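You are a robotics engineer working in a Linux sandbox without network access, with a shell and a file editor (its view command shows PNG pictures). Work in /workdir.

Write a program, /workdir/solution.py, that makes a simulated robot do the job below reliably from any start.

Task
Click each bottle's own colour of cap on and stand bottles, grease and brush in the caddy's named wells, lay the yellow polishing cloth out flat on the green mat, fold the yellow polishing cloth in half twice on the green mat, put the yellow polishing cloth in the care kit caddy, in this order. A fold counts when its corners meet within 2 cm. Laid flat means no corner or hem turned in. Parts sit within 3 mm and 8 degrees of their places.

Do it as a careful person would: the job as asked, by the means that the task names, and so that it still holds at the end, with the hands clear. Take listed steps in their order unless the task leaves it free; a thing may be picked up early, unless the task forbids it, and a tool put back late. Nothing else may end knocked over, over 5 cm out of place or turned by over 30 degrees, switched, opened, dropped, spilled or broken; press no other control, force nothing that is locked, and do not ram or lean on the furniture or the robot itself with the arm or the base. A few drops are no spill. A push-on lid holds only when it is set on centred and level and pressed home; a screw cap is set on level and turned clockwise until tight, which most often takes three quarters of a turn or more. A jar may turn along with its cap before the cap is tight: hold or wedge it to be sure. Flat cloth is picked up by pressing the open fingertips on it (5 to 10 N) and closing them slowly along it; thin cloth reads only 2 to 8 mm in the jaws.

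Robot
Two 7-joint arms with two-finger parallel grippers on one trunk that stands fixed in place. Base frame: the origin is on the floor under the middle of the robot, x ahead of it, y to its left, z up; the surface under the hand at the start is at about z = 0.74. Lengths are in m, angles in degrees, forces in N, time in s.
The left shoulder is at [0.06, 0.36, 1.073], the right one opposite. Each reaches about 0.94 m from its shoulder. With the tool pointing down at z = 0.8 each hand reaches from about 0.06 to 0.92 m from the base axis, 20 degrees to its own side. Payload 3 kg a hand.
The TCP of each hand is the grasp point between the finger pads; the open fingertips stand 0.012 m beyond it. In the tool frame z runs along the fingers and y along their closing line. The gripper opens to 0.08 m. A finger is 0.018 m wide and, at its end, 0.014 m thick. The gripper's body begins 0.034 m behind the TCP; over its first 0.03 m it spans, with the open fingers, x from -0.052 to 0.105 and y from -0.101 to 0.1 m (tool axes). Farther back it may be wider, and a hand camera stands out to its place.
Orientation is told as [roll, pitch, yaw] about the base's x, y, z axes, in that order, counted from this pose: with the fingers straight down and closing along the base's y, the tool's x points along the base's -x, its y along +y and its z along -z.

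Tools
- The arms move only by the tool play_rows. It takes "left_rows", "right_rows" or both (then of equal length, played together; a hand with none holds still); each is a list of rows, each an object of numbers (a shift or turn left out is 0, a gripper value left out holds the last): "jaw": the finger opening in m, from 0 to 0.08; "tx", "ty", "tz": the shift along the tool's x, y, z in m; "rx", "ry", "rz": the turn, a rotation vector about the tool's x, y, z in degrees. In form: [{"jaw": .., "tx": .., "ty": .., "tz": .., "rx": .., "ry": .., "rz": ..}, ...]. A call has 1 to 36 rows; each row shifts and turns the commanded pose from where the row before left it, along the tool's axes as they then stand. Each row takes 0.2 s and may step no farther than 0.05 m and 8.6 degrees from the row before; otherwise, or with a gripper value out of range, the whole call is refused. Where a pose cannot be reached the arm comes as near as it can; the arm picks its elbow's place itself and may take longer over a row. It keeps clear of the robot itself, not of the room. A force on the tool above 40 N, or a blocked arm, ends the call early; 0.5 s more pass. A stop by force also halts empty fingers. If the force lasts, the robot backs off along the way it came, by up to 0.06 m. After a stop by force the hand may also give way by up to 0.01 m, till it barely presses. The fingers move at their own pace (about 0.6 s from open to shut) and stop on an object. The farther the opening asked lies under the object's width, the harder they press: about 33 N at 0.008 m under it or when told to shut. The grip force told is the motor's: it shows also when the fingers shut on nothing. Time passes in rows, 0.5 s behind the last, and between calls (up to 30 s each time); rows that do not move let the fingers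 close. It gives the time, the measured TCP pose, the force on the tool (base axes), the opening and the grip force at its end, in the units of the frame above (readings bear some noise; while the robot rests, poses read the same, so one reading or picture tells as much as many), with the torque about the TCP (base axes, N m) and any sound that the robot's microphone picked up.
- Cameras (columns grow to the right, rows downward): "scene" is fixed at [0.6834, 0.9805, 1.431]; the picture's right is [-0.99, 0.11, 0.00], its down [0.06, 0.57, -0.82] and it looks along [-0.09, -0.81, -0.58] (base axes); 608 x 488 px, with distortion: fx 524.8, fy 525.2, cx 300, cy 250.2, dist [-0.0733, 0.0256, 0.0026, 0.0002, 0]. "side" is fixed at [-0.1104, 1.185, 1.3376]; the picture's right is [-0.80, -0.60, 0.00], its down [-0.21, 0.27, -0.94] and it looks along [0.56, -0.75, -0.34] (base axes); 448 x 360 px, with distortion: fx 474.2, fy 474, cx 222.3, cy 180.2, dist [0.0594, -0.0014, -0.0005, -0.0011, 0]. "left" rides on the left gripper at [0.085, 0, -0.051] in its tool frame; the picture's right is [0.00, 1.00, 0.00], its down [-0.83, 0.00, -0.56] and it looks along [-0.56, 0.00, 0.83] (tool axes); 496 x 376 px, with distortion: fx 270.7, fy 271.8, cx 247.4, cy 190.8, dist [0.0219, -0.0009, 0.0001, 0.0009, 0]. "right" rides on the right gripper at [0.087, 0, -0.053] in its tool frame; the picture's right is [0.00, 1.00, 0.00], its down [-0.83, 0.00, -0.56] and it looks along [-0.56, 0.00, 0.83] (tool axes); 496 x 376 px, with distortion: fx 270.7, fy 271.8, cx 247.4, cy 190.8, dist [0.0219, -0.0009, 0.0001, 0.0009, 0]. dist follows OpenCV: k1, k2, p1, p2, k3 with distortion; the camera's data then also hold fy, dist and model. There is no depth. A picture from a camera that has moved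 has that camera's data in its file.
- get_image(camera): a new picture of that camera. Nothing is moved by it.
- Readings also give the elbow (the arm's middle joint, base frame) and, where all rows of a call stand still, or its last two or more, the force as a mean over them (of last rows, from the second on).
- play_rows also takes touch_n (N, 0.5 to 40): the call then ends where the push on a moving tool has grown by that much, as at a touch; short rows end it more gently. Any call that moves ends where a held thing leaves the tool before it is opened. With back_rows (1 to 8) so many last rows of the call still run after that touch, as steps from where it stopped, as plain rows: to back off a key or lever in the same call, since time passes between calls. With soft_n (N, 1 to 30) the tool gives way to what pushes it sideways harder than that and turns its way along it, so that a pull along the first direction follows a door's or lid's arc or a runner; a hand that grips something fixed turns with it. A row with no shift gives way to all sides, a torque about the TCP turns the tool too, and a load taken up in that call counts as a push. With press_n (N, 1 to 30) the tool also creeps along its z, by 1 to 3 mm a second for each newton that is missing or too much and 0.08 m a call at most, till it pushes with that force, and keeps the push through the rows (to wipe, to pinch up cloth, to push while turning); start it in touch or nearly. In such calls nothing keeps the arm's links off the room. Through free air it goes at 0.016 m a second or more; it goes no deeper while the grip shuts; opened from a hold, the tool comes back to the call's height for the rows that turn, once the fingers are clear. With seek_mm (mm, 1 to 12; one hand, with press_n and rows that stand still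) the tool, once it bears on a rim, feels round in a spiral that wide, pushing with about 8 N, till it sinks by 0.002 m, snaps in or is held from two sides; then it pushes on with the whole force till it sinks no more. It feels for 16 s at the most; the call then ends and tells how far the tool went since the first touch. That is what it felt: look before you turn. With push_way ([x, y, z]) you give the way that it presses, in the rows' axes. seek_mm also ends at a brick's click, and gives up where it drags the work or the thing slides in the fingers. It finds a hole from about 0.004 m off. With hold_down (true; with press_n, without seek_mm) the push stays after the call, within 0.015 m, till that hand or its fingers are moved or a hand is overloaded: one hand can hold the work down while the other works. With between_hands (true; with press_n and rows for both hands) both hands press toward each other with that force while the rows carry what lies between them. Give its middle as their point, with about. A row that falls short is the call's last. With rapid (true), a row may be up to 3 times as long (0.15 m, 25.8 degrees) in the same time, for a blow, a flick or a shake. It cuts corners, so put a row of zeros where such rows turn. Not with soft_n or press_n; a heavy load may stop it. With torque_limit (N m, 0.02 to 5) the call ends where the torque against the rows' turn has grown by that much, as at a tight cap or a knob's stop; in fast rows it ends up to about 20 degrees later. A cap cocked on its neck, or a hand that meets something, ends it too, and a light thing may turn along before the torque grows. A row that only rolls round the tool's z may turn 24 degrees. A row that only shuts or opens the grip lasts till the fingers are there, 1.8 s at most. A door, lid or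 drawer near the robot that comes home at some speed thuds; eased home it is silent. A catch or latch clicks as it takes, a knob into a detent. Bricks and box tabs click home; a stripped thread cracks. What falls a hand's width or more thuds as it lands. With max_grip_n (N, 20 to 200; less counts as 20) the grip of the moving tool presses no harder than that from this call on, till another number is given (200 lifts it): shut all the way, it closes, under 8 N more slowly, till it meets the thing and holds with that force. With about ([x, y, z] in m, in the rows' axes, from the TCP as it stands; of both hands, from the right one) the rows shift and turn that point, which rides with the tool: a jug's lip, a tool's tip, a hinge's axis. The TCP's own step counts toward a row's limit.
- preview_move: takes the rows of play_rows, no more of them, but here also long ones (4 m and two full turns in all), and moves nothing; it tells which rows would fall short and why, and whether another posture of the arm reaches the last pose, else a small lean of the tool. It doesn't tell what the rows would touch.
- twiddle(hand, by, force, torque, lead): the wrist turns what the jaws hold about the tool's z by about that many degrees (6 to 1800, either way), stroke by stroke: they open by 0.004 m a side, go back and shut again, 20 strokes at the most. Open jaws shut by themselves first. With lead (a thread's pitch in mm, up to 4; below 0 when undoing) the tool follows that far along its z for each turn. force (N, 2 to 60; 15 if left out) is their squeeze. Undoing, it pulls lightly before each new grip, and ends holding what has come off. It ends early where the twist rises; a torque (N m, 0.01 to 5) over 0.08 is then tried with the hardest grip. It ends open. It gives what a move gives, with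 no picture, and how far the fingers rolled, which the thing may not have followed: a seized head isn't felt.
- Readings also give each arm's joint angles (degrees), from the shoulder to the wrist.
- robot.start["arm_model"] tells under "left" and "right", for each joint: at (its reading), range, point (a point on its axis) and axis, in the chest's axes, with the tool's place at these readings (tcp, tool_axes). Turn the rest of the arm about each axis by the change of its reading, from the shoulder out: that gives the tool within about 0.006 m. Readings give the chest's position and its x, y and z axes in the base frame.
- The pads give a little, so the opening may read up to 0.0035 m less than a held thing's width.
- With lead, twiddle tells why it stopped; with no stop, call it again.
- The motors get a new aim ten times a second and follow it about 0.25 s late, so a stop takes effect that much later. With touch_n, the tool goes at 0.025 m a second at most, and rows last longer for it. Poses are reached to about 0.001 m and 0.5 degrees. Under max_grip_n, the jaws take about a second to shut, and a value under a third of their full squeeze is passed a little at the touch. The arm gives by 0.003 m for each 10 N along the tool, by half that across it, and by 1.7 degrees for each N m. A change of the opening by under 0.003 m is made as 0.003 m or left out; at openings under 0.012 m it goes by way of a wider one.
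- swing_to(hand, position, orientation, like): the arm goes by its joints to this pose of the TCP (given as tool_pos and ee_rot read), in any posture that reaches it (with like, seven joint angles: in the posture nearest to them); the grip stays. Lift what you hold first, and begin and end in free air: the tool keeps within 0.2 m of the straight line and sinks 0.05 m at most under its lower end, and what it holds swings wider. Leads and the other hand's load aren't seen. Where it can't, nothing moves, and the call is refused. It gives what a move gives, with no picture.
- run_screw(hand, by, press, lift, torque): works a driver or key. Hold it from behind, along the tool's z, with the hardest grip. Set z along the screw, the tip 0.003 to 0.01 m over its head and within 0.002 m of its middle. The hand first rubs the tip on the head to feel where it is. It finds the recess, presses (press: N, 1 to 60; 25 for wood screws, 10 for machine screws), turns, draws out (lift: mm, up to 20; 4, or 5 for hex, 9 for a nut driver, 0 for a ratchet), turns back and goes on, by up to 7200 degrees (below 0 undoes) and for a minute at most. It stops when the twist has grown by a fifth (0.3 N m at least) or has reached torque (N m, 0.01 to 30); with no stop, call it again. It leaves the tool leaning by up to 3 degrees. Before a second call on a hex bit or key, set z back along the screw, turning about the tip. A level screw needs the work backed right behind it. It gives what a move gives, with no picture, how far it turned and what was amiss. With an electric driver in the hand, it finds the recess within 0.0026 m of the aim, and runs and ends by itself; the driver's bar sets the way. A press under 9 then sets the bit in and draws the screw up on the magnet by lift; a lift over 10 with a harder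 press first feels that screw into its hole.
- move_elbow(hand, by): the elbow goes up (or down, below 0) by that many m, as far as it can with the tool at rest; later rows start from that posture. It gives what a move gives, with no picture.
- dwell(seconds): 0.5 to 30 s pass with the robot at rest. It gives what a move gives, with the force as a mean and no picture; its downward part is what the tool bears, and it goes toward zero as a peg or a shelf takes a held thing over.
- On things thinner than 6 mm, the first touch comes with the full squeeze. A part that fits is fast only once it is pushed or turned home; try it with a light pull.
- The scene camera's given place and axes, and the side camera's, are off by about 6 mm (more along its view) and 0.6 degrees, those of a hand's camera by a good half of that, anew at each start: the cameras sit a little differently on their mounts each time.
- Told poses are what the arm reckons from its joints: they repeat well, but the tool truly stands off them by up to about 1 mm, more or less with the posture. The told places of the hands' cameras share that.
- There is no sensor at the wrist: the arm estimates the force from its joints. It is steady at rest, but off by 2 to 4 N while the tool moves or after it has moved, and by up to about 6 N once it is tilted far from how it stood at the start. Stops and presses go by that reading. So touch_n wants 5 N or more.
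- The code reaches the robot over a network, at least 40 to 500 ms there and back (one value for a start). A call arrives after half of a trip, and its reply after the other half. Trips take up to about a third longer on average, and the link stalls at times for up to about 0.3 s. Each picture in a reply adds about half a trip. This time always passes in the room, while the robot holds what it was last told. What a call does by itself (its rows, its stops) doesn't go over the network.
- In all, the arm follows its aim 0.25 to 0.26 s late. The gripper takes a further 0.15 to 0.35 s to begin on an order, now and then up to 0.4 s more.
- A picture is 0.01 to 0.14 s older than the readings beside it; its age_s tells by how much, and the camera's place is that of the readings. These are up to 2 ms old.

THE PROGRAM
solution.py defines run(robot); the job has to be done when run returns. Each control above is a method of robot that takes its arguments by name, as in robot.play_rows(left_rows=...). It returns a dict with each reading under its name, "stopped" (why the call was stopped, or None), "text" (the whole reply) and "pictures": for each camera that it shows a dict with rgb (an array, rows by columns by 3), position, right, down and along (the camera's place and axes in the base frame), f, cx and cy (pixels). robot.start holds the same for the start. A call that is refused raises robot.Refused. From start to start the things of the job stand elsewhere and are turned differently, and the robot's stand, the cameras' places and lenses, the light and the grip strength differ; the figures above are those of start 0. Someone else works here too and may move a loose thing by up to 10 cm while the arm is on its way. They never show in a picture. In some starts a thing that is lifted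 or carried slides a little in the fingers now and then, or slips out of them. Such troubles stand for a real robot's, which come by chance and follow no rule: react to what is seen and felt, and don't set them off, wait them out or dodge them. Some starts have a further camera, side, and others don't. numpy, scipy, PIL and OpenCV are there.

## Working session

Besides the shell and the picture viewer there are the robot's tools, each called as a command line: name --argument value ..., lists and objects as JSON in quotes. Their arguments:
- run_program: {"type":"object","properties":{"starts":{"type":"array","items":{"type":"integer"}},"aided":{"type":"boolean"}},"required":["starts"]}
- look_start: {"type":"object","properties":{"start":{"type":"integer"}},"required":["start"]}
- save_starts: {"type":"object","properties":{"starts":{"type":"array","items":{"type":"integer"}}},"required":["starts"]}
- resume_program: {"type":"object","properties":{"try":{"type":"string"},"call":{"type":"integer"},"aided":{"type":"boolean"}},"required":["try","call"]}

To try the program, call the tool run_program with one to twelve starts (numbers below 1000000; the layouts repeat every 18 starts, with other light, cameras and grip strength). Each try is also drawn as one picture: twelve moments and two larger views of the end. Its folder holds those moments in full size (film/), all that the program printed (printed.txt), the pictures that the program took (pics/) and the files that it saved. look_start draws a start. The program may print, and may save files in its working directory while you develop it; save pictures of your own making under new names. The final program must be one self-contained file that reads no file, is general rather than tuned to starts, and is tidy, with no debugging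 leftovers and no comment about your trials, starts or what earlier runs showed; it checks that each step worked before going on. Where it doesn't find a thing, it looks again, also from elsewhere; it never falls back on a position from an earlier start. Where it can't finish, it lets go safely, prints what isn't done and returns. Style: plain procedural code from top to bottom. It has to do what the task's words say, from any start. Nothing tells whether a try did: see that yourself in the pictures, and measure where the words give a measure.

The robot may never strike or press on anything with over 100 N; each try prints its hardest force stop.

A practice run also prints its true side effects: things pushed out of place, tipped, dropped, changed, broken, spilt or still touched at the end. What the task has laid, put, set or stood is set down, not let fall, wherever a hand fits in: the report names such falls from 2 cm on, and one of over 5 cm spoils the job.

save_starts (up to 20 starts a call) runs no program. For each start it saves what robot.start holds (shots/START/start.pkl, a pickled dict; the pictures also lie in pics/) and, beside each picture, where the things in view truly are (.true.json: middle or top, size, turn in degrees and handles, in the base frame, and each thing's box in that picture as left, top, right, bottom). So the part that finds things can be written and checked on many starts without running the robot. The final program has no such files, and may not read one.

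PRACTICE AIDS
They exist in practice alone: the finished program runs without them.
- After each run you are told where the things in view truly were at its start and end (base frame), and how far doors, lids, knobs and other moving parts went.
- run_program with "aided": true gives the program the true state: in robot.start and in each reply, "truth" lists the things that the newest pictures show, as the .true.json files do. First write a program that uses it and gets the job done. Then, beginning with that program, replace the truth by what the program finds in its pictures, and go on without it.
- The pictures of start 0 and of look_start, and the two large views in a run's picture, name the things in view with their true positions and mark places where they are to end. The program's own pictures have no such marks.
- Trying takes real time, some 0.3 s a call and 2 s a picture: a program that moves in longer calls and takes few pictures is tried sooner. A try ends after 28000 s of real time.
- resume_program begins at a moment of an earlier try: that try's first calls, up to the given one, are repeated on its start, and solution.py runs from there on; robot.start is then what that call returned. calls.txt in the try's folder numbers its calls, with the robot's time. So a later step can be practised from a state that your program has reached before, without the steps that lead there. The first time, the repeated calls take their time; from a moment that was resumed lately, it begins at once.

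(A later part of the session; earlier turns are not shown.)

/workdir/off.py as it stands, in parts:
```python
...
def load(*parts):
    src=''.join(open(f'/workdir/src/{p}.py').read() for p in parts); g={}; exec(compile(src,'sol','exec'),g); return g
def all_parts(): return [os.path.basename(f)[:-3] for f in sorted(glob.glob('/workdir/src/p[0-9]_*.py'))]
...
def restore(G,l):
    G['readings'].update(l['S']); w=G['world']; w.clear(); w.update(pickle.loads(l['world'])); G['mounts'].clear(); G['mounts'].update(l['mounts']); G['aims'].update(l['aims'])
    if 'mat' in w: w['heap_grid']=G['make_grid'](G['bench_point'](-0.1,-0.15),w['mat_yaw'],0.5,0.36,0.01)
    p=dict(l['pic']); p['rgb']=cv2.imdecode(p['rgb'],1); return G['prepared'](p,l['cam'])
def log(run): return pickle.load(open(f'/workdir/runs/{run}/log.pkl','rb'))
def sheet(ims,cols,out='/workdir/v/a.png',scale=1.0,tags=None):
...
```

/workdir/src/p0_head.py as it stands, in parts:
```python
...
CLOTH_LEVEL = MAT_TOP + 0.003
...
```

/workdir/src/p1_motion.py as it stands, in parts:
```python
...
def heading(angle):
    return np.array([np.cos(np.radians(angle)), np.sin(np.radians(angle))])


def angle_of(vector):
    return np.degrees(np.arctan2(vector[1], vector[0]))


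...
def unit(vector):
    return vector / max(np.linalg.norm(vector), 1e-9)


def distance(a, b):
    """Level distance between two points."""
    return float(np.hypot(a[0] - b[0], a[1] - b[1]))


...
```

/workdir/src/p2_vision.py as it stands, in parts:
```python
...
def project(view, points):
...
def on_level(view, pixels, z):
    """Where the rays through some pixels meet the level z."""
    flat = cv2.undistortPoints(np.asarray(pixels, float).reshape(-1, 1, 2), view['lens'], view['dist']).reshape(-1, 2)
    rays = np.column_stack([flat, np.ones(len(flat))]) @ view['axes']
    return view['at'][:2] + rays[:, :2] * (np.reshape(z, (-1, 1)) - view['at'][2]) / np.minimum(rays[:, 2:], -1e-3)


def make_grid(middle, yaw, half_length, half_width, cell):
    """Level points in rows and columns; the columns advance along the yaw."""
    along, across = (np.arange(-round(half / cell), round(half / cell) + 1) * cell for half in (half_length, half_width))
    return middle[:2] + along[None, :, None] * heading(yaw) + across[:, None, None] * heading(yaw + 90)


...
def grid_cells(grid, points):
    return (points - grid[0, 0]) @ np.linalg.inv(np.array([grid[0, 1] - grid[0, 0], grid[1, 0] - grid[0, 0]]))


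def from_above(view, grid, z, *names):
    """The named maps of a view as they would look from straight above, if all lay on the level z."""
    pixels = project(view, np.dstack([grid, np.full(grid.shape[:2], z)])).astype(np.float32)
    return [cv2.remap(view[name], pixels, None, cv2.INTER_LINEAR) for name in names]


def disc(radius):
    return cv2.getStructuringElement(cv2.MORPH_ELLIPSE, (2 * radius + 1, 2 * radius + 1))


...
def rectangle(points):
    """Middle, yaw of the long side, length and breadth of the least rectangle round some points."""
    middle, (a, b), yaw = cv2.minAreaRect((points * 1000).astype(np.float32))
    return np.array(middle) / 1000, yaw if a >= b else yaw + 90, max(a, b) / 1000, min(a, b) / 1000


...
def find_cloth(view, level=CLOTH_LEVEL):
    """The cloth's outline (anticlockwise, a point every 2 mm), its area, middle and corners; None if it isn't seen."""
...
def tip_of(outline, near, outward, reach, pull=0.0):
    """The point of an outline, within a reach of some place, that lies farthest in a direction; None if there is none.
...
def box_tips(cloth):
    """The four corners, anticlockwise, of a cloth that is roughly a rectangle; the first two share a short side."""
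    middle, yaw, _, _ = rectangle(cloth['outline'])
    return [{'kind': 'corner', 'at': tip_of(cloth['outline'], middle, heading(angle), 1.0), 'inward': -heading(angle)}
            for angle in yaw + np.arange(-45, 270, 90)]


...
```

View /workdir/v/a.png

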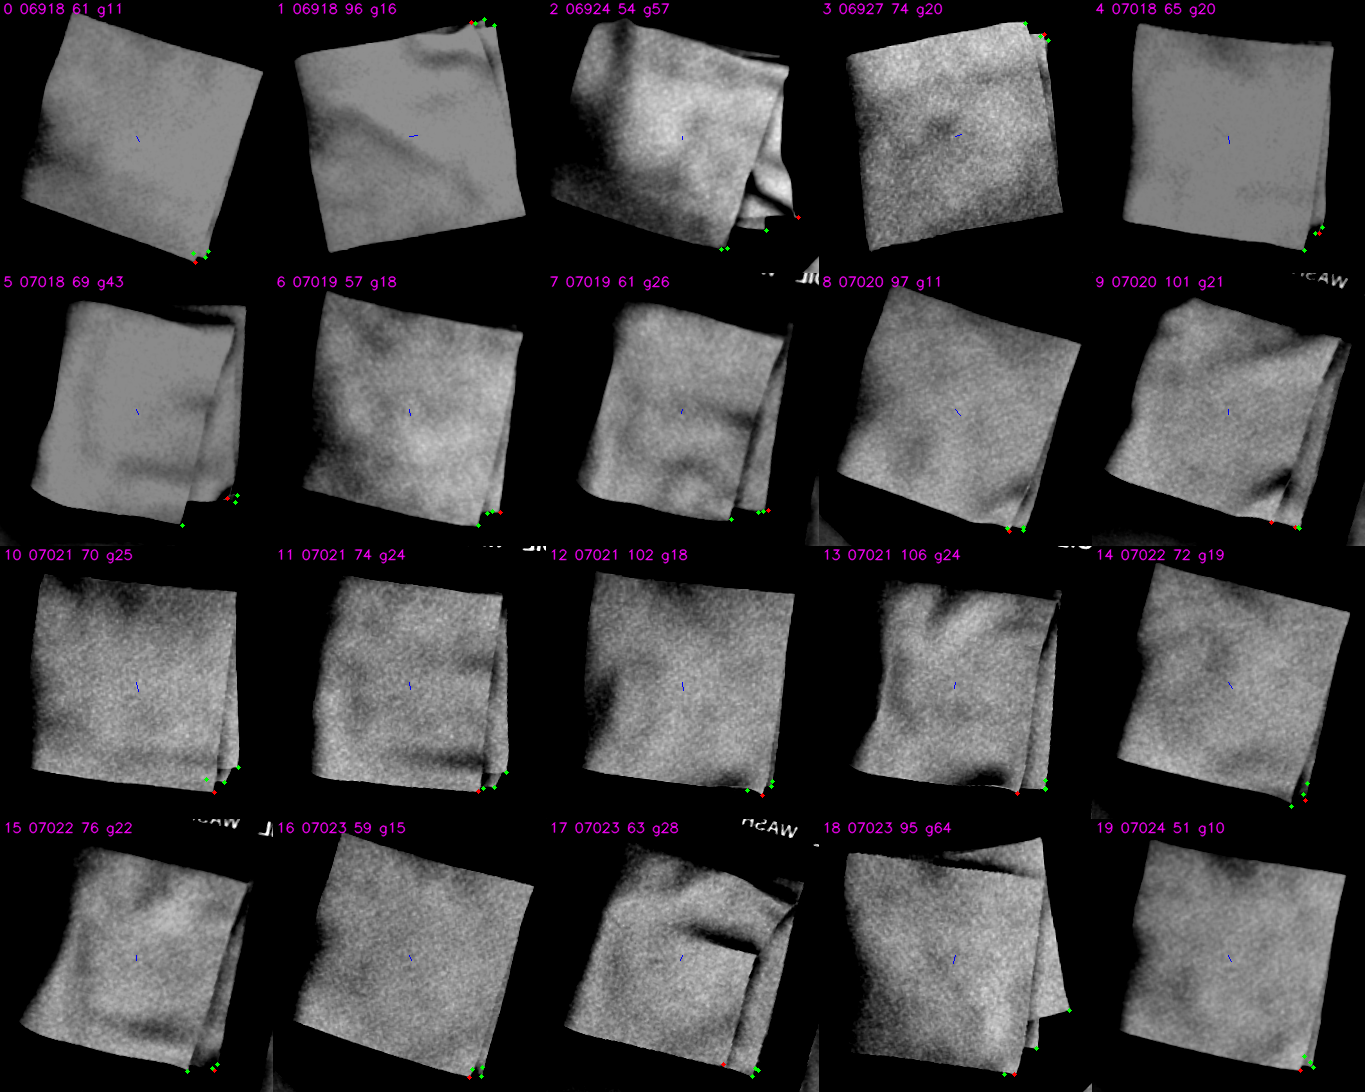

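```bash
cd /workdir; cat > t59.py <<'E'
from off import *
import sys
G=load(*all_parts()); globals().update(G)
D=pickle.load(open('v/packets.pkl','rb'))
def top_edge(view, corner, other, inward):
    """How far inside a side of the outline the top layer's edge runs, at the corner's end and at the other."""
    cell=0.0007
    along=unit(other-corner); L=distance(corner,other)
    s=np.arange(0.006,L-0.02,cell); d=np.arange(-0.012,0.05,cell)
    n=heading(angle_of(along)+90); n=n*np.sign(n@inward)
    grid=corner+s[None,:,None]*along+d[:,None,None]*n
    rgb,ye=from_above(view,grid,CLOTH_LEVEL,'rgb','yellow')
    li=np.log(rgb.sum(axis=2)+30)
    inside=cv2.erode((ye>0.5).astype(np.uint8),disc(3),borderValue=1)>0
    st=cv2.Sobel(cv2.GaussianBlur(li,(0,0),1.0),-1,0,1)/8
    st=np.clip(st,-0.02,0.02)*inside
    noise=1.48*np.median(np.abs(st[inside]))
    rows=np.arange(len(d)); cols=np.arange(len(s)); wt=np.linspace(1.3,0.7,len(s))
    Z=[]
    slopes=np.arange(-0.2,0.101,0.005)
    for sl in slopes:
        r=np.clip(np.round(rows[:,None]+sl*(cols+s[0]/cell)).astype(int),0,len(d)-1)
        Z.append((st[r,cols]*wt).sum(1)/np.sqrt(np.maximum(inside[r,cols].sum(1),60)))
    Z=np.array(Z)/noise
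    return Z,slopes,d,n,L
a,b=int(sys.argv[1]),int(sys.argv[2]); ims=[]; tags=[]
for i,(run,k,l,C) in list(enumerate(D))[a:b]:
    v=restore(G,l); w=G['world']; cl=find_cloth(v)
    A,B=-heading(w['spines'][1]),-heading(w['spines'][0])
    T=np.array([t['at'] for t in box_tips(cl)]); j=(T@(A+B)).argmax(); c=T[j]; oa=T[(T@(A-B)).argmax()]; ob=T[(T@(B-A)).argmax()]
    mid=rectangle(cl['outline'])[0]; yaw=w['spines'][1]+180
    g=make_grid(mid,yaw,0.095,0.095,0.0007)
    rgb,ye=from_above(v,g,CLOTH_LEVEL,'rgb','yellow')
    gr=rgb.mean(2); m=np.median(gr[ye>0.9]); im=np.clip(128+(gr/m-1)*700,0,255); im=np.dstack([im]*3).astype(np.uint8).copy()
    P=lambda p:tuple(np.round(grid_cells(g,p)).astype(int))
    txt=''
    for o,inw in ((oa,-A),(ob,-B)):
        Z,sl,d,n,L=top_edge(v,c,o,inw); z=Z.max(0)
        pk=[r for r in range(3,len(d)-3) if z[r]==z[r-3:r+4].max() and z[r]>8]
        txt+=' | '+' '.join('%.0f:%.0f'%(1000*d[r],z[r]) for r in pk)
        for r in pk:
            p=c+d[r]*n; q=o+(d[r]+sl[Z[:,r].argmax()]*L)*n
            cv2.line(im,P(p+(q-p)*0.8),P(q),(255,0,255),1); cv2.line(im,P(p-(q-p)*0.1),P(p),(255,0,255),1)
    for cc in C:
        p=on_level(v,project(v,cc),CLOTH_LEVEL)[0]; cv2.circle(im,P(p),2,(0,255,0),-1)
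    gap=max(np.linalg.norm(a-b) for a,b in itertools.combinations(C,2))
    na=heading(angle_of(oa-c)+90); na*=np.sign(na@-A)
    print(i,'gap %d'%(1000*gap),'true in-a',np.sort(1000*(C[:,:2]-c)@na).round().astype(int),txt)
    ims.append(im); tags.append('%d %s %d g%d'%(i,run[:3]+run[9:],k,1000*gap))
if len(ims)<=20: sheet(ims,5,tags=tags)
E
python3 t59.py 0 71
```

```text
0 gap 11 true in-a [-1  0  5  8]  | 1:159 5:121 | -4:90 3:18 10:10 19:8 30:14 37:11 43:11
1 gap 16 true in-a [ 0  6 12 15]  | -1:84 12:64 47:10 | 1:80 26:22 33:18
2 gap 57 true in-a [-3 19 45 49]  | -0:15 12:12 29:8 36:15 | -2:18 1:16 12:10 18:11 25:8 38:8
3 gap 20 true in-a [-3  0  2 12]  | -3:20 -0:23 8:30 | 1:9 25:8
4 gap 20 true in-a [-9 -6 -6  2]  | -2:135 12:21 22:11 | -3:65 1:110 14:10 34:9 40:15
5 gap 43 true in-a [-1  0  8 35]  | -0:66 6:27 17:13 33:33 | -10:15 1:27 4:22 16:8 22:13 24:13 31:14 38:11
6 gap 18 true in-a [ 1  6  8 14]  | 1:56 12:44 | 1:14 10:11 22:9 36:8 40:9
7 gap 26 true in-a [-2  1  3 21]  | 1:43 8:10 22:37 | 3:20 8:10 22:10 35:9
8 gap 11 true in-a [ 1  2 11 12]  | -1:32 8:39 19:10 | -8:35 1:14
9 gap 21 true in-a [ 0  2  4 21]  | -2:34 8:14 19:26 33:9 | -6:32 2:20 29:9 35:8 42:8
10 gap 25 true in-a [-15  -8   1   6]  | -0:36 8:11 14:12 | -0:36 7:9 24:9 33:9
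11 gap 24 true in-a [-6  1  9 13]  | -8:29 12:29 19:11 25:8 | -4:26 17:11 22:12 28:11
12 gap 18 true in-a [-5 -4  3 12]  | -4:34 -1:39 | 1:29 10:11 16:10
13 gap 24 true in-a [ 0  0  0 20]  | -0:34 16:31 27:12 | -5:20 1:12 5:12 10:13 15:13 20:9
14 gap 19 true in-a [1 2 3 9]  | -0:39 8:45 | -4:33 5:10
15 gap 22 true in-a [-1  4  4 19]  | -0:34 17:37 26:14 | -7:25 15:9 23:12 36:11
16 gap 15 true in-a [ 1  2  7 10]  | 1:32 7:31 | -4:31
17 gap 28 true in-a [-2  1  3 24]  | -1:31 20:24 31:9 | 1:31
18 gap 64 true in-a [-33 -12   3   9]  | -3:36 10:12 17:9 | -0:34 10:9 13:10 17:9 24:10
19 gap 10 true in-a [-1  2  6  8]  | -0:55 5:45 15:9 19:9 | -4:52
20 gap 25 true in-a [-2  0  2 22]  | -0:45 21:33 31:14 | -2:44 18:11 21:10 24:10 28:8
21 gap 33 true in-a [-7 -5 -2 11]  | -6:43 10:50 | -9:33 5:8 18:8
22 gap 32 true in-a [-5 -2 -1 24]  | -4:41 6:9 26:23 | -6:27 1:11 7:10 22:9 26:8 33:8
23 gap 15 true in-a [ 2  4  8 13]  | 1:34 10:33 16:9 20:10 39:10 | -4:28 36:9 40:8
24 gap 25 true in-a [-1  4  4 23]  | 1:28 20:21 26:11 | -9:8 -4:20 4:9 30:8 39:12 43:9 47:8
25 gap 15 true in-a [-2  1  2  7]  | -4:36 6:38 20:10 | -4:33
26 gap 31 true in-a [ 0  0  5 26]  | -1:29 2:27 12:10 26:30 | -9:16 -2:12 1:12 6:13
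27 gap 12 true in-a [-5 -4 -4  1]  | -6:28 -1:38 | -0:39
28 gap 22 true in-a [ 0  2  4 19]  | 1:31 20:25 | 3:9
29 gap 15 true in-a [-1  0  4  9]  | 1:79 6:54 20:14 | -4:73
30 gap 18 true in-a [-1 -1  3 14]  | 1:69 12:45 22:16 | -2:71 15:9 19:10
31 gap 19 true in-a [ 0  1  4 15]  | 1:64 12:40 | -2:70 7:15 15:10 19:8
32 gap 21 true in-a [ 0  1  4 18]  | 1:62 16:35 | -0:65 8:16
33 gap 21 true in-a [ 0  0  3 18]  | 1:64 15:41 | -1:70 15:10
34 gap 36 true in-a [ 1 16 17 35]  | 1:35 15:36 30:25 | -9:59 2:18 8:9 15:9 19:9
35 gap 22 true in-a [ 0 13 13 20]  | -0:47 16:52 | -9:61 1:20 10:9 17:11
36 gap 21 true in-a [ 1  2  7 16]  | 1:30 12:36 | 1:11 26:9 34:9
37 gap 24 true in-a [-2  0  3 17]  | -4:16 -0:37 16:37 | 2:10
38 gap 25 true in-a [-1  1  4 19]  | -6:12 -0:21 15:33 | 2:13 28:8
39 gap 22 true in-a [ 0  1  5 18]  | -4:15 1:30 18:27 | 1:14 47:8
40 gap 22 true in-a [-1  1  4 17]  | 1:25 16:28 | 2:11
41 gap 28 true in-a [-1  6  7 25]  | -2:18 6:26 24:15 31:11 | 1:13 26:8 47:8
42 gap 20 true in-a [ 0  1 10 16]  | 1:26 12:21 17:22 | 1:11 28:11
43 gap 21 true in-a [-3 -1  8 10]  | -0:30 6:22 | -6:34 1:22 12:17
44 gap 31 true in-a [-1  8 13 24]  | 2:32 21:18 | -6:23 -2:23 3:10 8:12 12:18 18:14
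45 gap 32 true in-a [-2  7 12 23]  | 1:35 22:21 | -6:27 -3:22 13:18
46 gap 38 true in-a [-1  7 13 32]  | 1:36 11:10 33:16 | -8:30 -0:21 8:11 20:17
47 gap 39 true in-a [-2  7 13 32]  | 1:34 10:11 32:18 | -8:31 -0:20 8:12 12:13 20:16
48 gap 35 true in-a [-1  0 12 27]  | 1:22 10:17 26:17 35:8 | -9:8 1:27 12:12 18:15 26:11
49 gap 31 true in-a [-2  0  8 17]  | 1:27 13:13 17:13 40:10 | -0:22 6:16 17:16 26:12
50 gap 14 true in-a [-8 -8 -2  0]  | -10:64 1:71 17:11 | -4:40 -0:54 15:8
51 gap 23 true in-a [-1  5  6 21]  | 1:48 8:21 22:52 | -1:67 13:15 42:9
52 gap 22 true in-a [ 0  6  6 21]  | 1:45 8:23 22:51 | -0:70 12:13 44:9
53 gap 26 true in-a [-1  7  7 24]  | 1:44 10:18 25:47 | -0:68 13:17 43:10
54 gap 26 true in-a [ 0  7  8 25]  | 2:46 12:20 26:50 | -2:72 12:16 18:10 43:10
55 gap 46 true in-a [-1 12 27 45]  | 1:29 12:28 26:21 47:32 | -5:36 5:20 14:11 36:12 42:11
56 gap 27 true in-a [ 0  6 13 26]  | -2:43 5:55 25:47 | 2:33 9:12 30:10 34:11 42:8
57 gap 17 true in-a [-7 -5 -5  3]  | -0:34 | -2:33 5:10 17:9 26:8 30:8
58 gap 21 true in-a [-2 -2 -1 13]  | -5:36 13:31 | -10:33 5:11 11:10 17:9
59 gap 21 true in-a [-2 -2 -1 13]  | -6:29 -2:8 12:31 24:8 | -10:35 -4:10 5:10 13:9
60 gap 27 true in-a [-2 -1  0 21]  | -4:28 21:29 | 5:14 28:10 38:9 47:9
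61 gap 26 true in-a [-1 -1  1 22]  | -4:27 20:32 | -5:9 4:16 10:8 19:8 24:9 27:8 38:8
62 gap 25 true in-a [ 0  1  5 21]  | -0:34 19:33 | 5:9
63 gap 15 true in-a [-2 -1  1  4]  | -0:39 | -2:28
64 gap 19 true in-a [-1  2  5 13]  | -0:32 10:35 | 1:17 7:18 12:13 34:8
65 gap 19 true in-a [ 1  3  7 19]  | 1:29 13:21 19:28 | -3:12 1:13 7:10 11:9 33:9
66 gap 20 true in-a [ 0  3  6 19]  | -0:30 17:29 | -5:12 1:16 9:15 15:8
67 gap 19 true in-a [-2  1  5 16]  | -0:27 17:31 | -0:13 8:12
68 gap 20 true in-a [ 1  3  7 18]  | 1:24 18:28 | -5:13 1:15 8:12 34:9
69 gap 23 true in-a [ 1  4  6 22]  | 2:22 8:8 24:28 | -5:14 1:19 9:10 35:8
70 gap 18 true in-a [-5 -1  2  2]  | -2:38 6:14 | -0:15 5:16 12:16 19:13
```

```bash
cd /workdir; cat > t60.py <<'E'
from off import *
import sys
G=load(*all_parts()); globals().update(G)
D=pickle.load(open('v/packets.pkl','rb'))
W=float(os.environ.get('W',3)); TH=float(os.environ.get('TH',0.45)); ER=int(os.environ.get('ER',3))
def top_edge(view, corner, other, inward):
    cell=0.0007
    along=unit(other-corner)
    s=np.arange(0.0,0.12,cell); d=np.arange(-0.012,0.05,cell)
    n=heading(angle_of(along)+90); n=n*np.sign(n@inward)
    grid=corner+s[None,:,None]*along+d[:,None,None]*n
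    rgb,ye=from_above(view,grid,CLOTH_LEVEL,'rgb','yellow')
    li=np.log(rgb.sum(axis=2)+30)
    inside=cv2.erode((ye>0.5).astype(np.float32),disc(ER))
    fine,broad=(cv2.GaussianBlur(li*inside,(0,0),b)/(cv2.GaussianBlur(inside,(0,0),b)+1e-6) for b in (1.0,W))
    st=np.clip(np.gradient(fine-broad,axis=0),-0.02,0.02)*cv2.erode(inside,disc(1))
    noise=1.48*np.median(np.abs(st[inside>0]))
    rows=np.arange(len(d)); cols=np.arange(len(s))
    slopes=np.arange(-0.25,0.101,0.005)
    Z=np.array([st[np.clip(np.round(rows[:,None]+sl*cols).astype(int),0,len(d)-1),cols].mean(1) for sl in slopes])/noise*np.sqrt(len(s))
    return Z,slopes,d,n,along
R=[]; ims=[]; tags=[]
for i,(run,k,l,C) in list(enumerate(D)):
    v=restore(G,l); w=G['world']; cl=find_cloth(v)
    A,B=-heading(w['spines'][1]),-heading(w['spines'][0])
    T=np.array([t['at'] for t in box_tips(cl)]); j=(T@(A+B)).argmax(); c=T[j]; oa=T[(T@(A-B)).argmax()]; ob=T[(T@(B-A)).argmax()]
    Z,sl,d,n,al=top_edge(v,c,oa,-A); z=Z.max(0)
    pk=[r for r in range(3,len(d)-3) if z[r]==z[r-3:r+4].max() and z[r]>5]
    txt=' '.join('%.0f:%.0f'%(1000*d[r],z[r]) for r in pk)
    good=[r for r in pk if z[r]>max(10,TH*z.max())]
    tips=[tip_of(cl['outline'],c,np.cos(t)*-n+np.sin(t)*-al,0.06) for t in np.radians([20,45,70])]
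    if good:
        r=good[-1]; p=c+d[r]*n; e=unit(al+sl[Z[:,r].argmax()]*n); o=cl['outline']; nn=np.array([-e[1],e[0]])
        tips.append(o[(np.abs((o-p)@nn-0.002*np.sign(nn@n))+0.02*np.abs((o-p)@e)).argmin()]-0.002*n)
    est=max(distance(a,b) for a,b in itertools.combinations(tips,2))
    gap=max(np.linalg.norm(a-b) for a,b in itertools.combinations(C,2)); g2=max(distance(a,b) for a,b in itertools.combinations(C,2))
    R.append((gap,g2,est))
    if len(sys.argv)>1: print(i,'gap %d/%d est %d'%(1000*gap,1000*g2,1000*est),'***'*int(abs(est-g2)>0.004),np.sort(1000*(C[:,:2]-c)@n).round().astype(int),txt)
R=np.array(R)*1000; e=R[:,2]-R[:,1]; print('2D: mean %.1f sd %.1f, |e|>4: %d'%(e.mean(),e.std(),(abs(e)>4).sum())); e=R[:,2]-R[:,0]; print('3D: mean %.1f sd %.1f'%(e.mean(),e.std()))
for th in (14,15,16,17,18,19): m=R[:,2]<=th; print(th,'accepted',m.sum(),'of which >20:',(R[m,0]>20.5).sum(),'rejected good',(R[~m,0]<=20.5).sum())
E
python3 t60.py 1
```

```text
0 gap 11/11 est 11  [-1  0  5  8] -4:5 5:48 15:8 20:7 26:6 30:6 34:7 38:11 46:9
1 gap 16/16 est 16  [ 0  6 12 15] 10:39 19:5 29:5 32:6 36:8 41:8 47:8
2 gap 57/57 est 55  [-3 19 45 49] 28:5 38:13
3 gap 20/20 est 23  [-3  0  2 12] 8:22 26:5
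4 gap 20/19 est 20  [-9 -6 -6  2] -2:90 11:12 25:9 32:5 38:7 43:6
5 gap 43/42 est 47 *** [-1  0  8 35] -0:37 6:10 9:11 15:11 22:11 36:32
6 gap 18/17 est 21 *** [ 1  6  8 14] -2:9 12:32 26:6 31:6 33:6
7 gap 26/25 est 34 *** [-2  1  3 21] -5:5 1:7 8:8 14:10 22:29 26:25 39:6
8 gap 11/11 est 9  [ 1  2 11 12] -1:5 8:28 15:7 30:5 44:5
9 gap 21/20 est 19  [ 0  2  4 21] -1:29 10:7 18:26 28:8 33:10 39:9
10 gap 25/24 est 27  [-15  -8   1   6] -0:32 9:6 14:8 41:7
11 gap 24/23 est 28 *** [-6  1  9 13] 12:28
12 gap 18/18 est 9 *** [-5 -4  3 12] -1:21 5:5 38:5 43:6
13 gap 24/22 est 28 *** [ 0  0  0 20] 4:5 16:27 23:12 27:14 34:11
14 gap 19/19 est 12 *** [1 2 3 9] 8:27 19:6 31:6 43:6
15 gap 22/21 est 22  [-1  4  4 19] -1:10 4:10 18:39 32:9 40:5
16 gap 15/11 est 9  [ 1  2  7 10] 7:19 36:7 39:6 47:7
17 gap 28/26 est 23  [-2  1  3 24] -0:18 10:5 21:27 31:7
18 gap 64/64 est 58 *** [-33 -12   3   9] -3:31 10:6 27:5
19 gap 10/9 est 11  [-1  2  6  8] -4:5 5:26 20:6 30:5 33:7 46:8
20 gap 25/24 est 22  [-2  0  2 22] 1:29 7:7 12:6 21:36 31:15 37:15
21 gap 33/33 est 25 *** [-7 -5 -2 11] 10:41 22:6 43:5
22 gap 32/32 est 33  [-5 -2 -1 24] -4:11 15:7 24:19 42:6
23 gap 15/12 est 7 *** [ 2  4  8 13] -6:6 1:5 6:21 23:6 29:5 47:6
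24 gap 25/24 est 30 *** [-1  4  4 23] 1:10 5:5 12:5 20:20 28:12 38:5 41:5
25 gap 15/14 est 9 *** [-2  1  2  7] 6:32
26 gap 31/30 est 35 *** [ 0  0  5 26] -0:19 8:6 11:6 22:20 26:29 45:5
27 gap 12/12 est 13  [-5 -4 -4  1] -8:12 -2:38 10:5 15:6 22:5 31:6 37:5 45:5
28 gap 22/22 est 33 *** [ 0  2  4 19] 2:18 10:6 19:23 27:19 39:5
29 gap 15/13 est 11  [-1  0  4  9] 1:28 5:36 15:6 20:8 26:6 33:6 46:7
30 gap 18/16 est 14  [-1 -1  3 14] 1:27 12:39 22:7 25:7
31 gap 19/17 est 12 *** [ 0  1  4 15] 1:15 5:6 12:37 22:6 26:6 33:5
32 gap 21/19 est 17  [ 0  1  4 18] -4:7 1:21 8:9 17:33 43:6
33 gap 21/19 est 16  [ 0  0  3 18] 1:10 8:7 15:40 29:9
34 gap 36/34 est 40 *** [ 1 16 17 35] -2:11 6:10 15:41 24:8 31:22 37:20
35 gap 22/21 est 20  [ 0 13 13 20] -1:17 5:8 11:35 16:39 24:10 36:6
36 gap 21/20 est 21  [ 1  2  7 16] 12:28 19:5
37 gap 24/24 est 26  [-2  0  3 17] 5:8 16:30 30:6
38 gap 25/25 est 25  [-1  1  4 19] 4:6 15:25 26:5
39 gap 22/22 est 26  [ 0  1  5 18] 7:8 19:20 29:6 40:6
40 gap 22/22 est 25  [-1  1  4 17] 5:6 14:21 29:5
41 gap 28/28 est 42 *** [-1  6  7 25] 6:26 15:5 24:14 35:15
42 gap 20/19 est 24 *** [ 0  1 10 16] 5:6 13:19 18:19 29:5
43 gap 21/15 est 11  [-3 -1  8 10] 7:15 15:7 27:8 47:7
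44 gap 31/26 est 24  [-1  8 13 24] 5:12 23:18 31:7 45:5
45 gap 32/26 est 32 *** [-2  7 12 23] -2:5 5:7 22:21 30:11 40:5 43:7
46 gap 38/34 est 43 *** [-1  7 13 32] 11:11 19:5 33:16 40:10
47 gap 39/34 est 35  [-2  7 13 32] 11:12 19:6 33:19 47:8
48 gap 35/30 est 27  [-1  0 12 27] 10:18 28:21 34:8 45:6
49 gap 31/24 est 17 *** [-2  0  8 17] 3:5 10:15 16:17 28:5 34:6 38:7
50 gap 14/12 est 16  [-8 -8 -2  0] -10:24 1:62 11:9 17:10 24:6 32:5 45:6
51 gap 23/22 est 22  [-1  5  6 21] 1:17 6:14 21:53 31:7 38:5
52 gap 22/21 est 22  [ 0  6  6 21] -3:9 -2:9 6:16 21:54 31:5 35:6 40:6
53 gap 26/25 est 26  [-1  7  7 24] -4:9 5:19 25:50 38:7 43:6
54 gap 26/25 est 26  [ 0  7  8 25] 5:20 16:7 26:53 38:8 43:5
55 gap 46/46 est 49  [-1 12 27 45] -4:10 2:9 12:30 26:19 35:9 46:42
56 gap 27/26 est 29  [ 0  6 13 26] -5:13 5:59 15:10 24:47 33:11 44:5
57 gap 17/16 est 21 *** [-7 -5 -5  3] -0:31 10:6 37:6
58 gap 21/21 est 18  [-2 -2 -1 13] -0:9 12:28 24:6
59 gap 21/21 est 28 *** [-2 -2 -1 13] -1:8 3:7 11:26 22:7 31:6
60 gap 27/27 est 27  [-2 -1  0 21] 6:5 11:6 15:7 20:28 30:6
61 gap 26/26 est 26  [-1 -1  1 22] 1:6 7:5 21:28 31:7
62 gap 25/23 est 25  [ 0  1  5 21] 8:7 18:32 29:7 31:6
63 gap 15/10 est 5 *** [-2 -1  1  4] -0:15 5:7 10:7 20:6 39:7
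64 gap 19/16 est 18  [-1  2  5 13] 10:29 21:7 42:6
65 gap 19/19 est 24 *** [ 1  3  7 19] 5:7 15:19 20:25
66 gap 20/20 est 24 *** [ 0  3  6 19] 5:7 14:19 19:24 33:5 43:6
67 gap 19/19 est 23 *** [-2  1  5 16] 3:7 14:19 18:27
68 gap 20/19 est 24 *** [ 1  3  7 18] 5:6 14:18 20:25 35:5
69 gap 23/23 est 31 *** [ 1  4  6 22] 6:6 19:16 26:23 35:5
70 gap 18/10 est 12  [-5 -1  2  2] -2:18 11:7 30:5 38:6 47:6
2D: mean 1.2 sd 4.4, |e|>4: 29
3D: mean -0.3 sd 5.2
14 accepted 14 of which >20: 1 rejected good 12
15 accepted 15 of which >20: 1 rejected good 11
16 accepted 15 of which >20: 1 rejected good 11
17 accepted 18 of which >20: 2 rejected good 9
18 accepted 20 of which >20: 4 rejected good 9
19 accepted 22 of which >20: 5 rejected good 8
```

```bash
cd /workdir; cat > t60.py <<'E'
from off import *
import sys
G=load(*all_parts()); globals().update(G)
D=pickle.load(open(os.environ.get('DS','v/packets.pkl'),'rb'))
W=float(os.environ.get('W',3)); TH=float(os.environ.get('TH',0.4)); ER=int(os.environ.get('ER',3))
def top_edge(view, corner, along, n):
    cell=0.0007
    s=np.arange(0.0,0.1,cell); d=np.arange(-0.012,0.05,cell)
    grid=corner+s[None,:,None]*along+d[:,None,None]*n
    rgb,ye=from_above(view,grid,CLOTH_LEVEL,'rgb','yellow')
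    li=np.log(rgb.sum(axis=2)+30)
    inside=cv2.erode((ye>0.5).astype(np.float32),disc(ER))
    fine,broad=(cv2.GaussianBlur(li*inside,(0,0),b)/(cv2.GaussianBlur(inside,(0,0),b)+1e-6) for b in (1.0,W))
    st=np.clip(np.gradient(fine-broad,axis=0),-0.02,0.02)*cv2.erode(inside,disc(1))
    st/=1.48*np.median(np.abs(st[inside>0]))*np.sqrt(len(s))
    rows=np.arange(len(d)); cols=np.arange(len(s))
    slopes=np.arange(-0.25,0.101,0.005)
    I=np.clip(np.round(rows[None,:,None]+slopes[:,None,None]*cols).astype(int),0,len(d)-1)
    out=[]
    for _ in range(3):
        Z=st[I,cols].sum(2); a,r=np.unravel_index(Z.argmax(),Z.shape); out.append((Z.max(),d[r],slopes[a]))
        st=np.where(np.abs(rows[:,None]-I[a,r])<5,0,st)
    return out
R=[]; ims=[]; tags=[]; show=[int(x) for x in sys.argv[2].split(',')] if len(sys.argv)>2 else []
for i,(run,k,l,C) in list(enumerate(D)):
    v=restore(G,l); w=G['world']; cl=find_cloth(v)
    A,B=-heading(w['spines'][1]),-heading(w['spines'][0])
    T=np.array([t['at'] for t in box_tips(cl)]); j=(T@(A+B)).argmax(); c=T[j]; oa=T[(T@(A-B)).argmax()]
    yaw=rectangle(cl['outline'])[1]; n=heading(yaw+90*round((angle_of(-A)-yaw)/90)); al=heading(yaw+90*round((angle_of(-B)-yaw)/90))
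    out=top_edge(v,c,al,n)
    txt=' '.join('%.0f:%.0f'%(1000*d,z) for z,d,s in out)
    good=[o for o in out if o[0]>max(11,TH*out[0][0])]
    tips=[tip_of(cl['outline'],c,np.cos(t)*-n+np.sin(t)*-al,0.06) for t in np.radians([15,45,75])]
    if good:
        _,d,s=max(good,key=lambda o:o[1]); p=c+d*n; e=unit(al+s*n); o=cl['outline']; nn=np.array([-e[1],e[0]])
        tips.append(o[(np.abs((o-p)@nn-0.002*np.sign(nn@n))+0.02*np.abs((o-p)@e)).argmin()]-0.002*n)
    est=max(distance(a,b) for a,b in itertools.combinations(tips,2))
    gap=max(np.linalg.norm(a-b) for a,b in itertools.combinations(C,2)); g2=max(distance(a,b) for a,b in itertools.combinations(C,2))
    R.append((gap,g2,est))
    if len(sys.argv)>1 and abs(est-g2)>0.004: print(i,'gap %d/%d est %d'%(1000*gap,1000*g2,1000*est),np.sort(1000*(C[:,:2]-c)@n).round().astype(int),txt)
    if i in show:
        g=make_grid(c+0.02*(n+al),angle_of(-n),0.04,0.04,0.00025); rgb,ye=from_above(v,g,CLOTH_LEVEL,'rgb','yellow')
        gr=rgb.mean(2); m=np.median(gr[ye>0.9]); im=np.clip(160+(gr/m-1)*400,0,255); im=np.dstack([im]*3).astype(np.uint8).copy(); P=lambda p:tuple(np.round(grid_cells(g,p)).astype(int))
        for cc in C: cv2.circle(im,P(on_level(v,project(v,cc),CLOTH_LEVEL)[0]),3,(0,255,0),-1)
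        for t in tips: cv2.circle(im,P(t),5,(255,0,255),1)
        ims.append(im); tags.append('%d g%d/%d e%d'%(i,1000*gap,1000*g2,1000*est))
if ims: sheet(ims,4,tags=tags)
R=np.array(R)*1000; e=R[:,2]-R[:,1]; print('2D: mean %.1f sd %.1f, |e|>4: %d'%(e.mean(),e.std(),(abs(e)>4).sum())); e=R[:,2]-R[:,0]; print('3D: mean %.1f sd %.1f'%(e.mean(),e.std()))
for th in (14,16,17,18,19): m=R[:,2]<=th; print(th,'accepted',m.sum(),'of which >20:',(R[m,0]>20.5).sum(),'rejected good',(R[~m,0]<=20.5).sum())
E
python3 t60.py 1 12,14,21,25,31,49,43,57,63,23,6,16
```

```text
4 gap 20/19 est 28 [-10  -6  -6   1] -2:87 -5:24 5:8
5 gap 43/42 est 47 [-1  0  8 35] -0:36 36:22 8:7
6 gap 18/17 est 23 [ 1  6  8 13] 12:33 26:7 23:6
7 gap 26/25 est 34 [-2  1  3 21] 22:33 13:10 39:5
10 gap 25/24 est 28 [-15  -8   1   6] -1:30 14:5 24:5
11 gap 24/23 est 28 [-6  1  9 13] 12:28 26:5 40:4
12 gap 18/18 est 9 [-5 -4  3 12] -1:24 43:6 10:5
14 gap 19/19 est 14 [1 2 3 9] 8:29 42:7 31:6
18 gap 64/64 est 58 [-37 -14   3   9] -3:22 37:7 18:6
21 gap 33/33 est 27 [-7 -5 -2 11] 10:44 22:5 33:5
26 gap 31/30 est 35 [ 0  0  5 25] 1:25 26:24 45:5
28 gap 22/22 est 29 [ 0  2  4 20] 19:26 2:22 38:6
31 gap 19/17 est 12 [ 0  1  4 15] 12:33 1:8 30:5
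41 gap 28/28 est 33 [-1  6  7 25] 6:27 24:14 35:8
42 gap 20/19 est 24 [ 0  1 10 16] 13:20 16:9 28:6
44 gap 31/26 est 22 [-1  8 13 25] 20:20 5:14 43:6
49 gap 31/24 est 17 [-2  0  8 17] 16:16 38:8 12:7
50 gap 14/12 est 18 [-7 -7 -2  0] 1:54 -9:9 45:6
56 gap 27/26 est 31 [ 0  6 12 25] 5:50 24:36 -4:9
57 gap 17/16 est 25 [-7 -5 -5  3] -1:26 38:5 10:5
58 gap 21/21 est 27 [-2 -2 -1 13] 12:24 24:5 24:5
59 gap 21/21 est 28 [-2 -2 -1 12] 10:23 23:6 23:6
65 gap 19/19 est 24 [ 1  3  7 18] 19:21 13:8 4:5
67 gap 19/19 est 23 [-2  1  5 16] 17:23 13:7 29:5
69 gap 23/23 est 27 [ 1  4  6 22] 23:18 34:5 40:5
2D: mean 1.3 sd 3.7, |e|>4: 25
3D: mean -0.2 sd 4.6
14 accepted 11 of which >20: 0 rejected good 14
16 accepted 14 of which >20: 0 rejected good 11
17 accepted 17 of which >20: 2 rejected good 10
18 accepted 19 of which >20: 4 rejected good 10
19 accepted 21 of which >20: 4 rejected good 8
```

View /workdir/v/a.png

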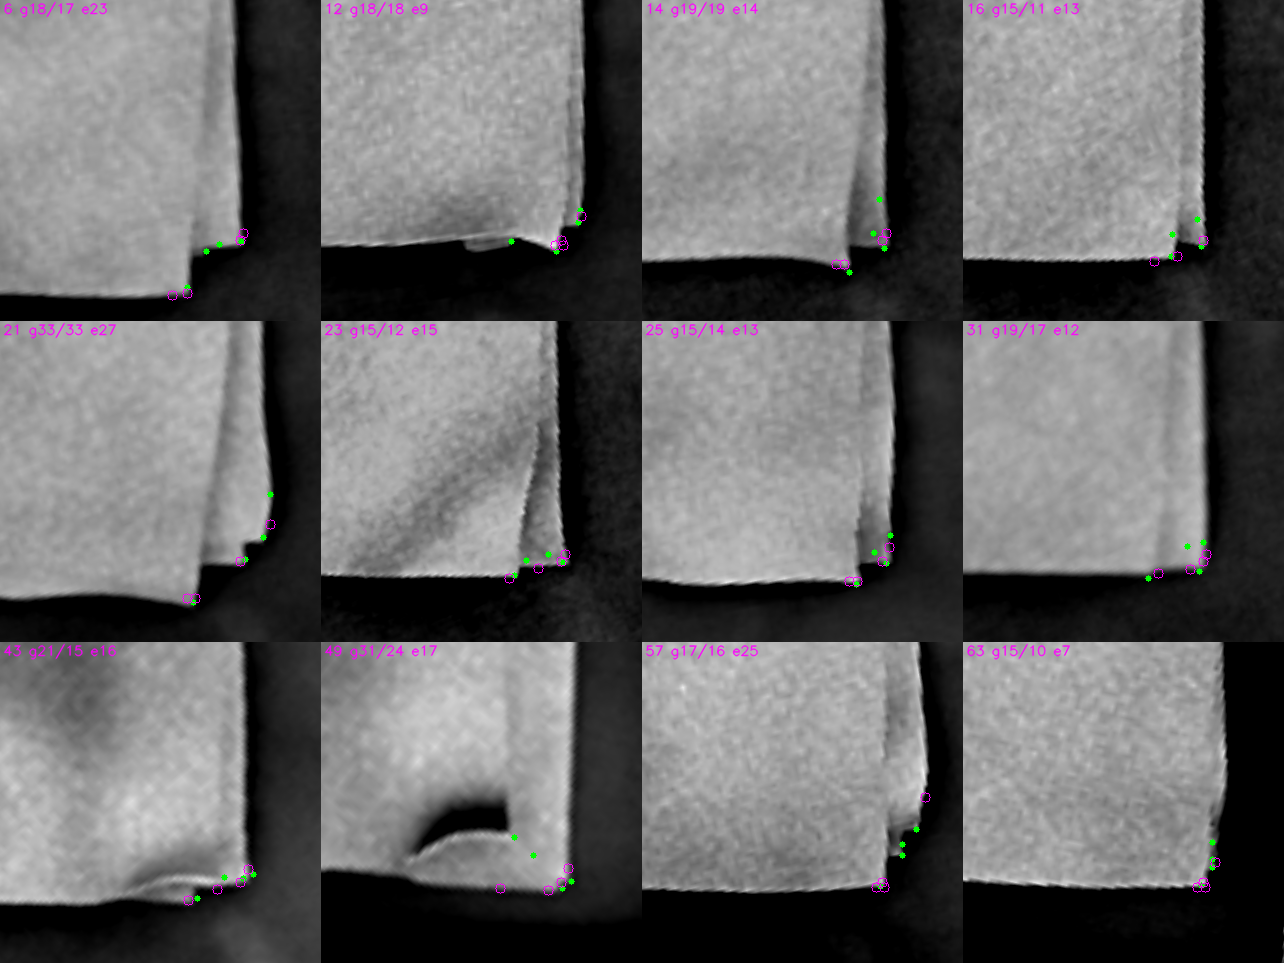

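```bash
cd /workdir; cat t56.py; python3 t56.py '07[01]'
```

```text
# layer offsets through both folds
from off import *
import sys,re
G=load(*all_parts()); globals().update(G)
def tc(l):
    t=[t for t in l['truth'] or [] if t['name']=='yellow polishing cloth']; return np.array(t[0]['own_corners']) if t else None
R=[]
for d in sorted(glob.glob(f'runs/{sys.argv[1]}_start*')):
    run=d[5:]; L=log(run); restore(G,L[-1]); out=open(d+'/out.txt').read().split('\n'); st=0
    for l in out:
        if 'C| fold_once' in l: st=1
        m=re.search(r'C\| (pinch|see) #(\d+)',l); s=re.search(r'C\| sweep .* way (\S+) line (\S+)',l)
        if st==1 and m and m[1]=='pinch':
            k=int(m[2]); A=L[k]['aims']; C=tc(L[k]); x=(A['right']-A['left'])[:2]; side=np.sign(x[0]*(C[:,1]-A['left'][1])-x[1]*(C[:,0]-A['left'][0])); st=2
        elif st==2 and s: sg=np.sign(wrap(float(s[1])-float(s[2]))); Y=side==sg; st=3
        elif st==3 and m and m[1]=='see':
            k=int(m[2]); C1=tc(L[k]); w=pickle.loads(L[k]['world'])
            if not w['spines']: st=0; continue
            b=heading(w['spines'][0]); t=heading(w['spines'][0]+90); top=(C1[:,:2]-C1[:,:2].mean(0))@t>0
            try: ids=[np.flatnonzero((top==T)&(Y==y))[0] for T,y in((1,0),(1,1),(0,1),(0,0))]
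            except IndexError: st=0; continue
            f=lambda v:'(%3d,%3d)'%tuple(np.round(1000*np.array(v)))
            d1=(C1[ids[0]]-C1[ids[1]])[:2]; d2=(C1[ids[3]]-C1[ids[2]])[:2]
            pre='F1 top'+f([-d1@t,d1@b])+' bot'+f([d2@t,d2@b])+' z%s'%(1000*(C1[ids,2]-MAT_TOP)).round().astype(int).tolist(); st=4
        elif st==4 and m and m[1]=='pinch': wd=re.search(r'w(\S+)',l)[1]
        elif st==4 and m and m[1]=='see' and 'top-down' in l:
            k=int(m[2]); C=tc(L[k]); w=pickle.loads(L[k]['world']); ax=np.array([heading(w['spines'][1]),heading(w['spines'][0])]); P=C[ids,:2]@ax.T
            print(run[:3]+run[9:],k,pre.replace(', ',','),'w'+wd,'| top',f(P[0]-P[1]),'bot',f(P[3]-P[2]),'e',f(P[1]-P[2]),'z',str((1000*(C[ids,2]-MAT_TOP)).round().astype(int).tolist()).replace(', ',','),re.search(r'gap \d+',l)[0]); st=0
07018 65 F1 top(  3,-6) bot(  4,-4) z[8,7,1,1] w3.7 | top (  9,-12) bot (  4, -5) e (  4, -3) z [15,20,12,8] gap 20
07019 57 F1 top(  0,-3) bot(  4,-2) z[1,1,1,3] w4.1 | top ( 14,-10) bot (  3, -2) e ( -5,  0) z [1,7,5,1] gap 18
07019 95 F1 top( -6,14) bot(  6,-16) z[4,5,1,1] w4.1 | top ( 11, -8) bot ( 30,-42) e ( 26,-67) z [1,3,6,1] gap 84
07020 97 F1 top(  5, 1) bot( -1,-9) z[3,1,2,3] w3.9 | top ( 10,  0) bot ( 11, -1) e (  0, -2) z [6,4,3,1] gap 11
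07021 70 F1 top(  1,-5) bot( -5,-8) z[1,1,9,9] w3.2 | top ( 18,-17) bot ( 13,  2) e ( -9, 11) z [10,3,1,1] gap 26
07021 102 F1 top(  6,-6) bot( -1,-6) z[5,1,1,4] w3.9 | top (  8, -5) bot ( 18, -6) e (  1, -3) z [12,2,1,1] gap 19
07022 72 F1 top(  5,-2) bot( -1,-8) z[5,7,1,11] w3.8 | top (  9, -5) bot ( -4,  7) e ( -1, -3) z [9,16,10,4] gap 20
07023 59 F1 top(  6,-1) bot( -4,-9) z[8,7,4,6] w3.7 | top (  8,  0) bot (  7, -2) e (  2, -5) z [12,10,2,1] gap 15
07023 95 F1 top( -2,-4) bot(  8,-16) z[6,2,1,1] w3.3 | top ( -6,  1) bot ( 23,-27) e ( 46,-45) z [7,2,1,1] gap 64
07024 51 F1 top(  2,-4) bot( -1,-3) z[2,1,1,2] w6.1 | top (  9, -2) bot (  4,  4) e ( -2, -3) z [6,5,3,1] gap 11
07024 92 F1 top(  1,-2) bot(  4,-8) z[2,1,1,8] w3.8 | top ( 20,-13) bot ( -9, 15) e ( -5,  5) z [1,4,1,4] gap 33
07027 96 F1 top( 10,-1) bot( -4,-6) z[4,5,1,7] w4.0 | top ( 12,  0) bot (  5, -1) e ( -2, -1) z [12,15,7,1] gap 16
07028 86 F1 top( -1,-1) bot(  0,-6) z[7,5,1,4] w3.8 | top (  7, -5) bot (  4, -4) e (  3, -6) z [7,10,3,1] gap 15
07031 62 F1 top( -2,-6) bot( -1,-2) z[2,1,1,6] w3.8 | top (  8, -9) bot (  1, -2) e ( -1, -1) z [5,5,3,1] gap 12
07111 54 F1 top(  8, 1) bot( -4,-6) z[9,1,1,3] w3.4 | top (  9,  1) bot (  5,  0) e (  3, -7) z [10,2,2,1] gap 16
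07112 55 F1 top(  4,-5) bot(  6,11) z[2,2,3,24] w3.7 | top ( 17,-12) bot (  5, -2) e ( -1, -1) z [1,8,1,1] gap 22
07113 60 F1 top(  5, 5) bot( -5, 1) z[16,1,1,2] w3.8 | top (  8,  5) bot ( 15, -2) e (  3,  0) z [20,3,2,1] gap 21
07114 76 F1 top( -6,-3) bot(  5,-4) z[4,2,1,2] w3.4 | top (  9, -9) bot (  6, -3) e (  0,  0) z [8,8,2,1] gap 14
07115 57 F1 top( -1,-8) bot( -3,-3) z[10,7,1,9] w4.0 | top ( 12,-11) bot (  0, -3) e ( -3,  4) z [15,10,3,1] gap 17
07116 65 F1 top(  3, 0) bot(  1, 1) z[14,1,1,3] w3.6 | top ( 14, -8) bot (  3, -1) e ( -3,  0) z [22,14,9,6] gap 19
```

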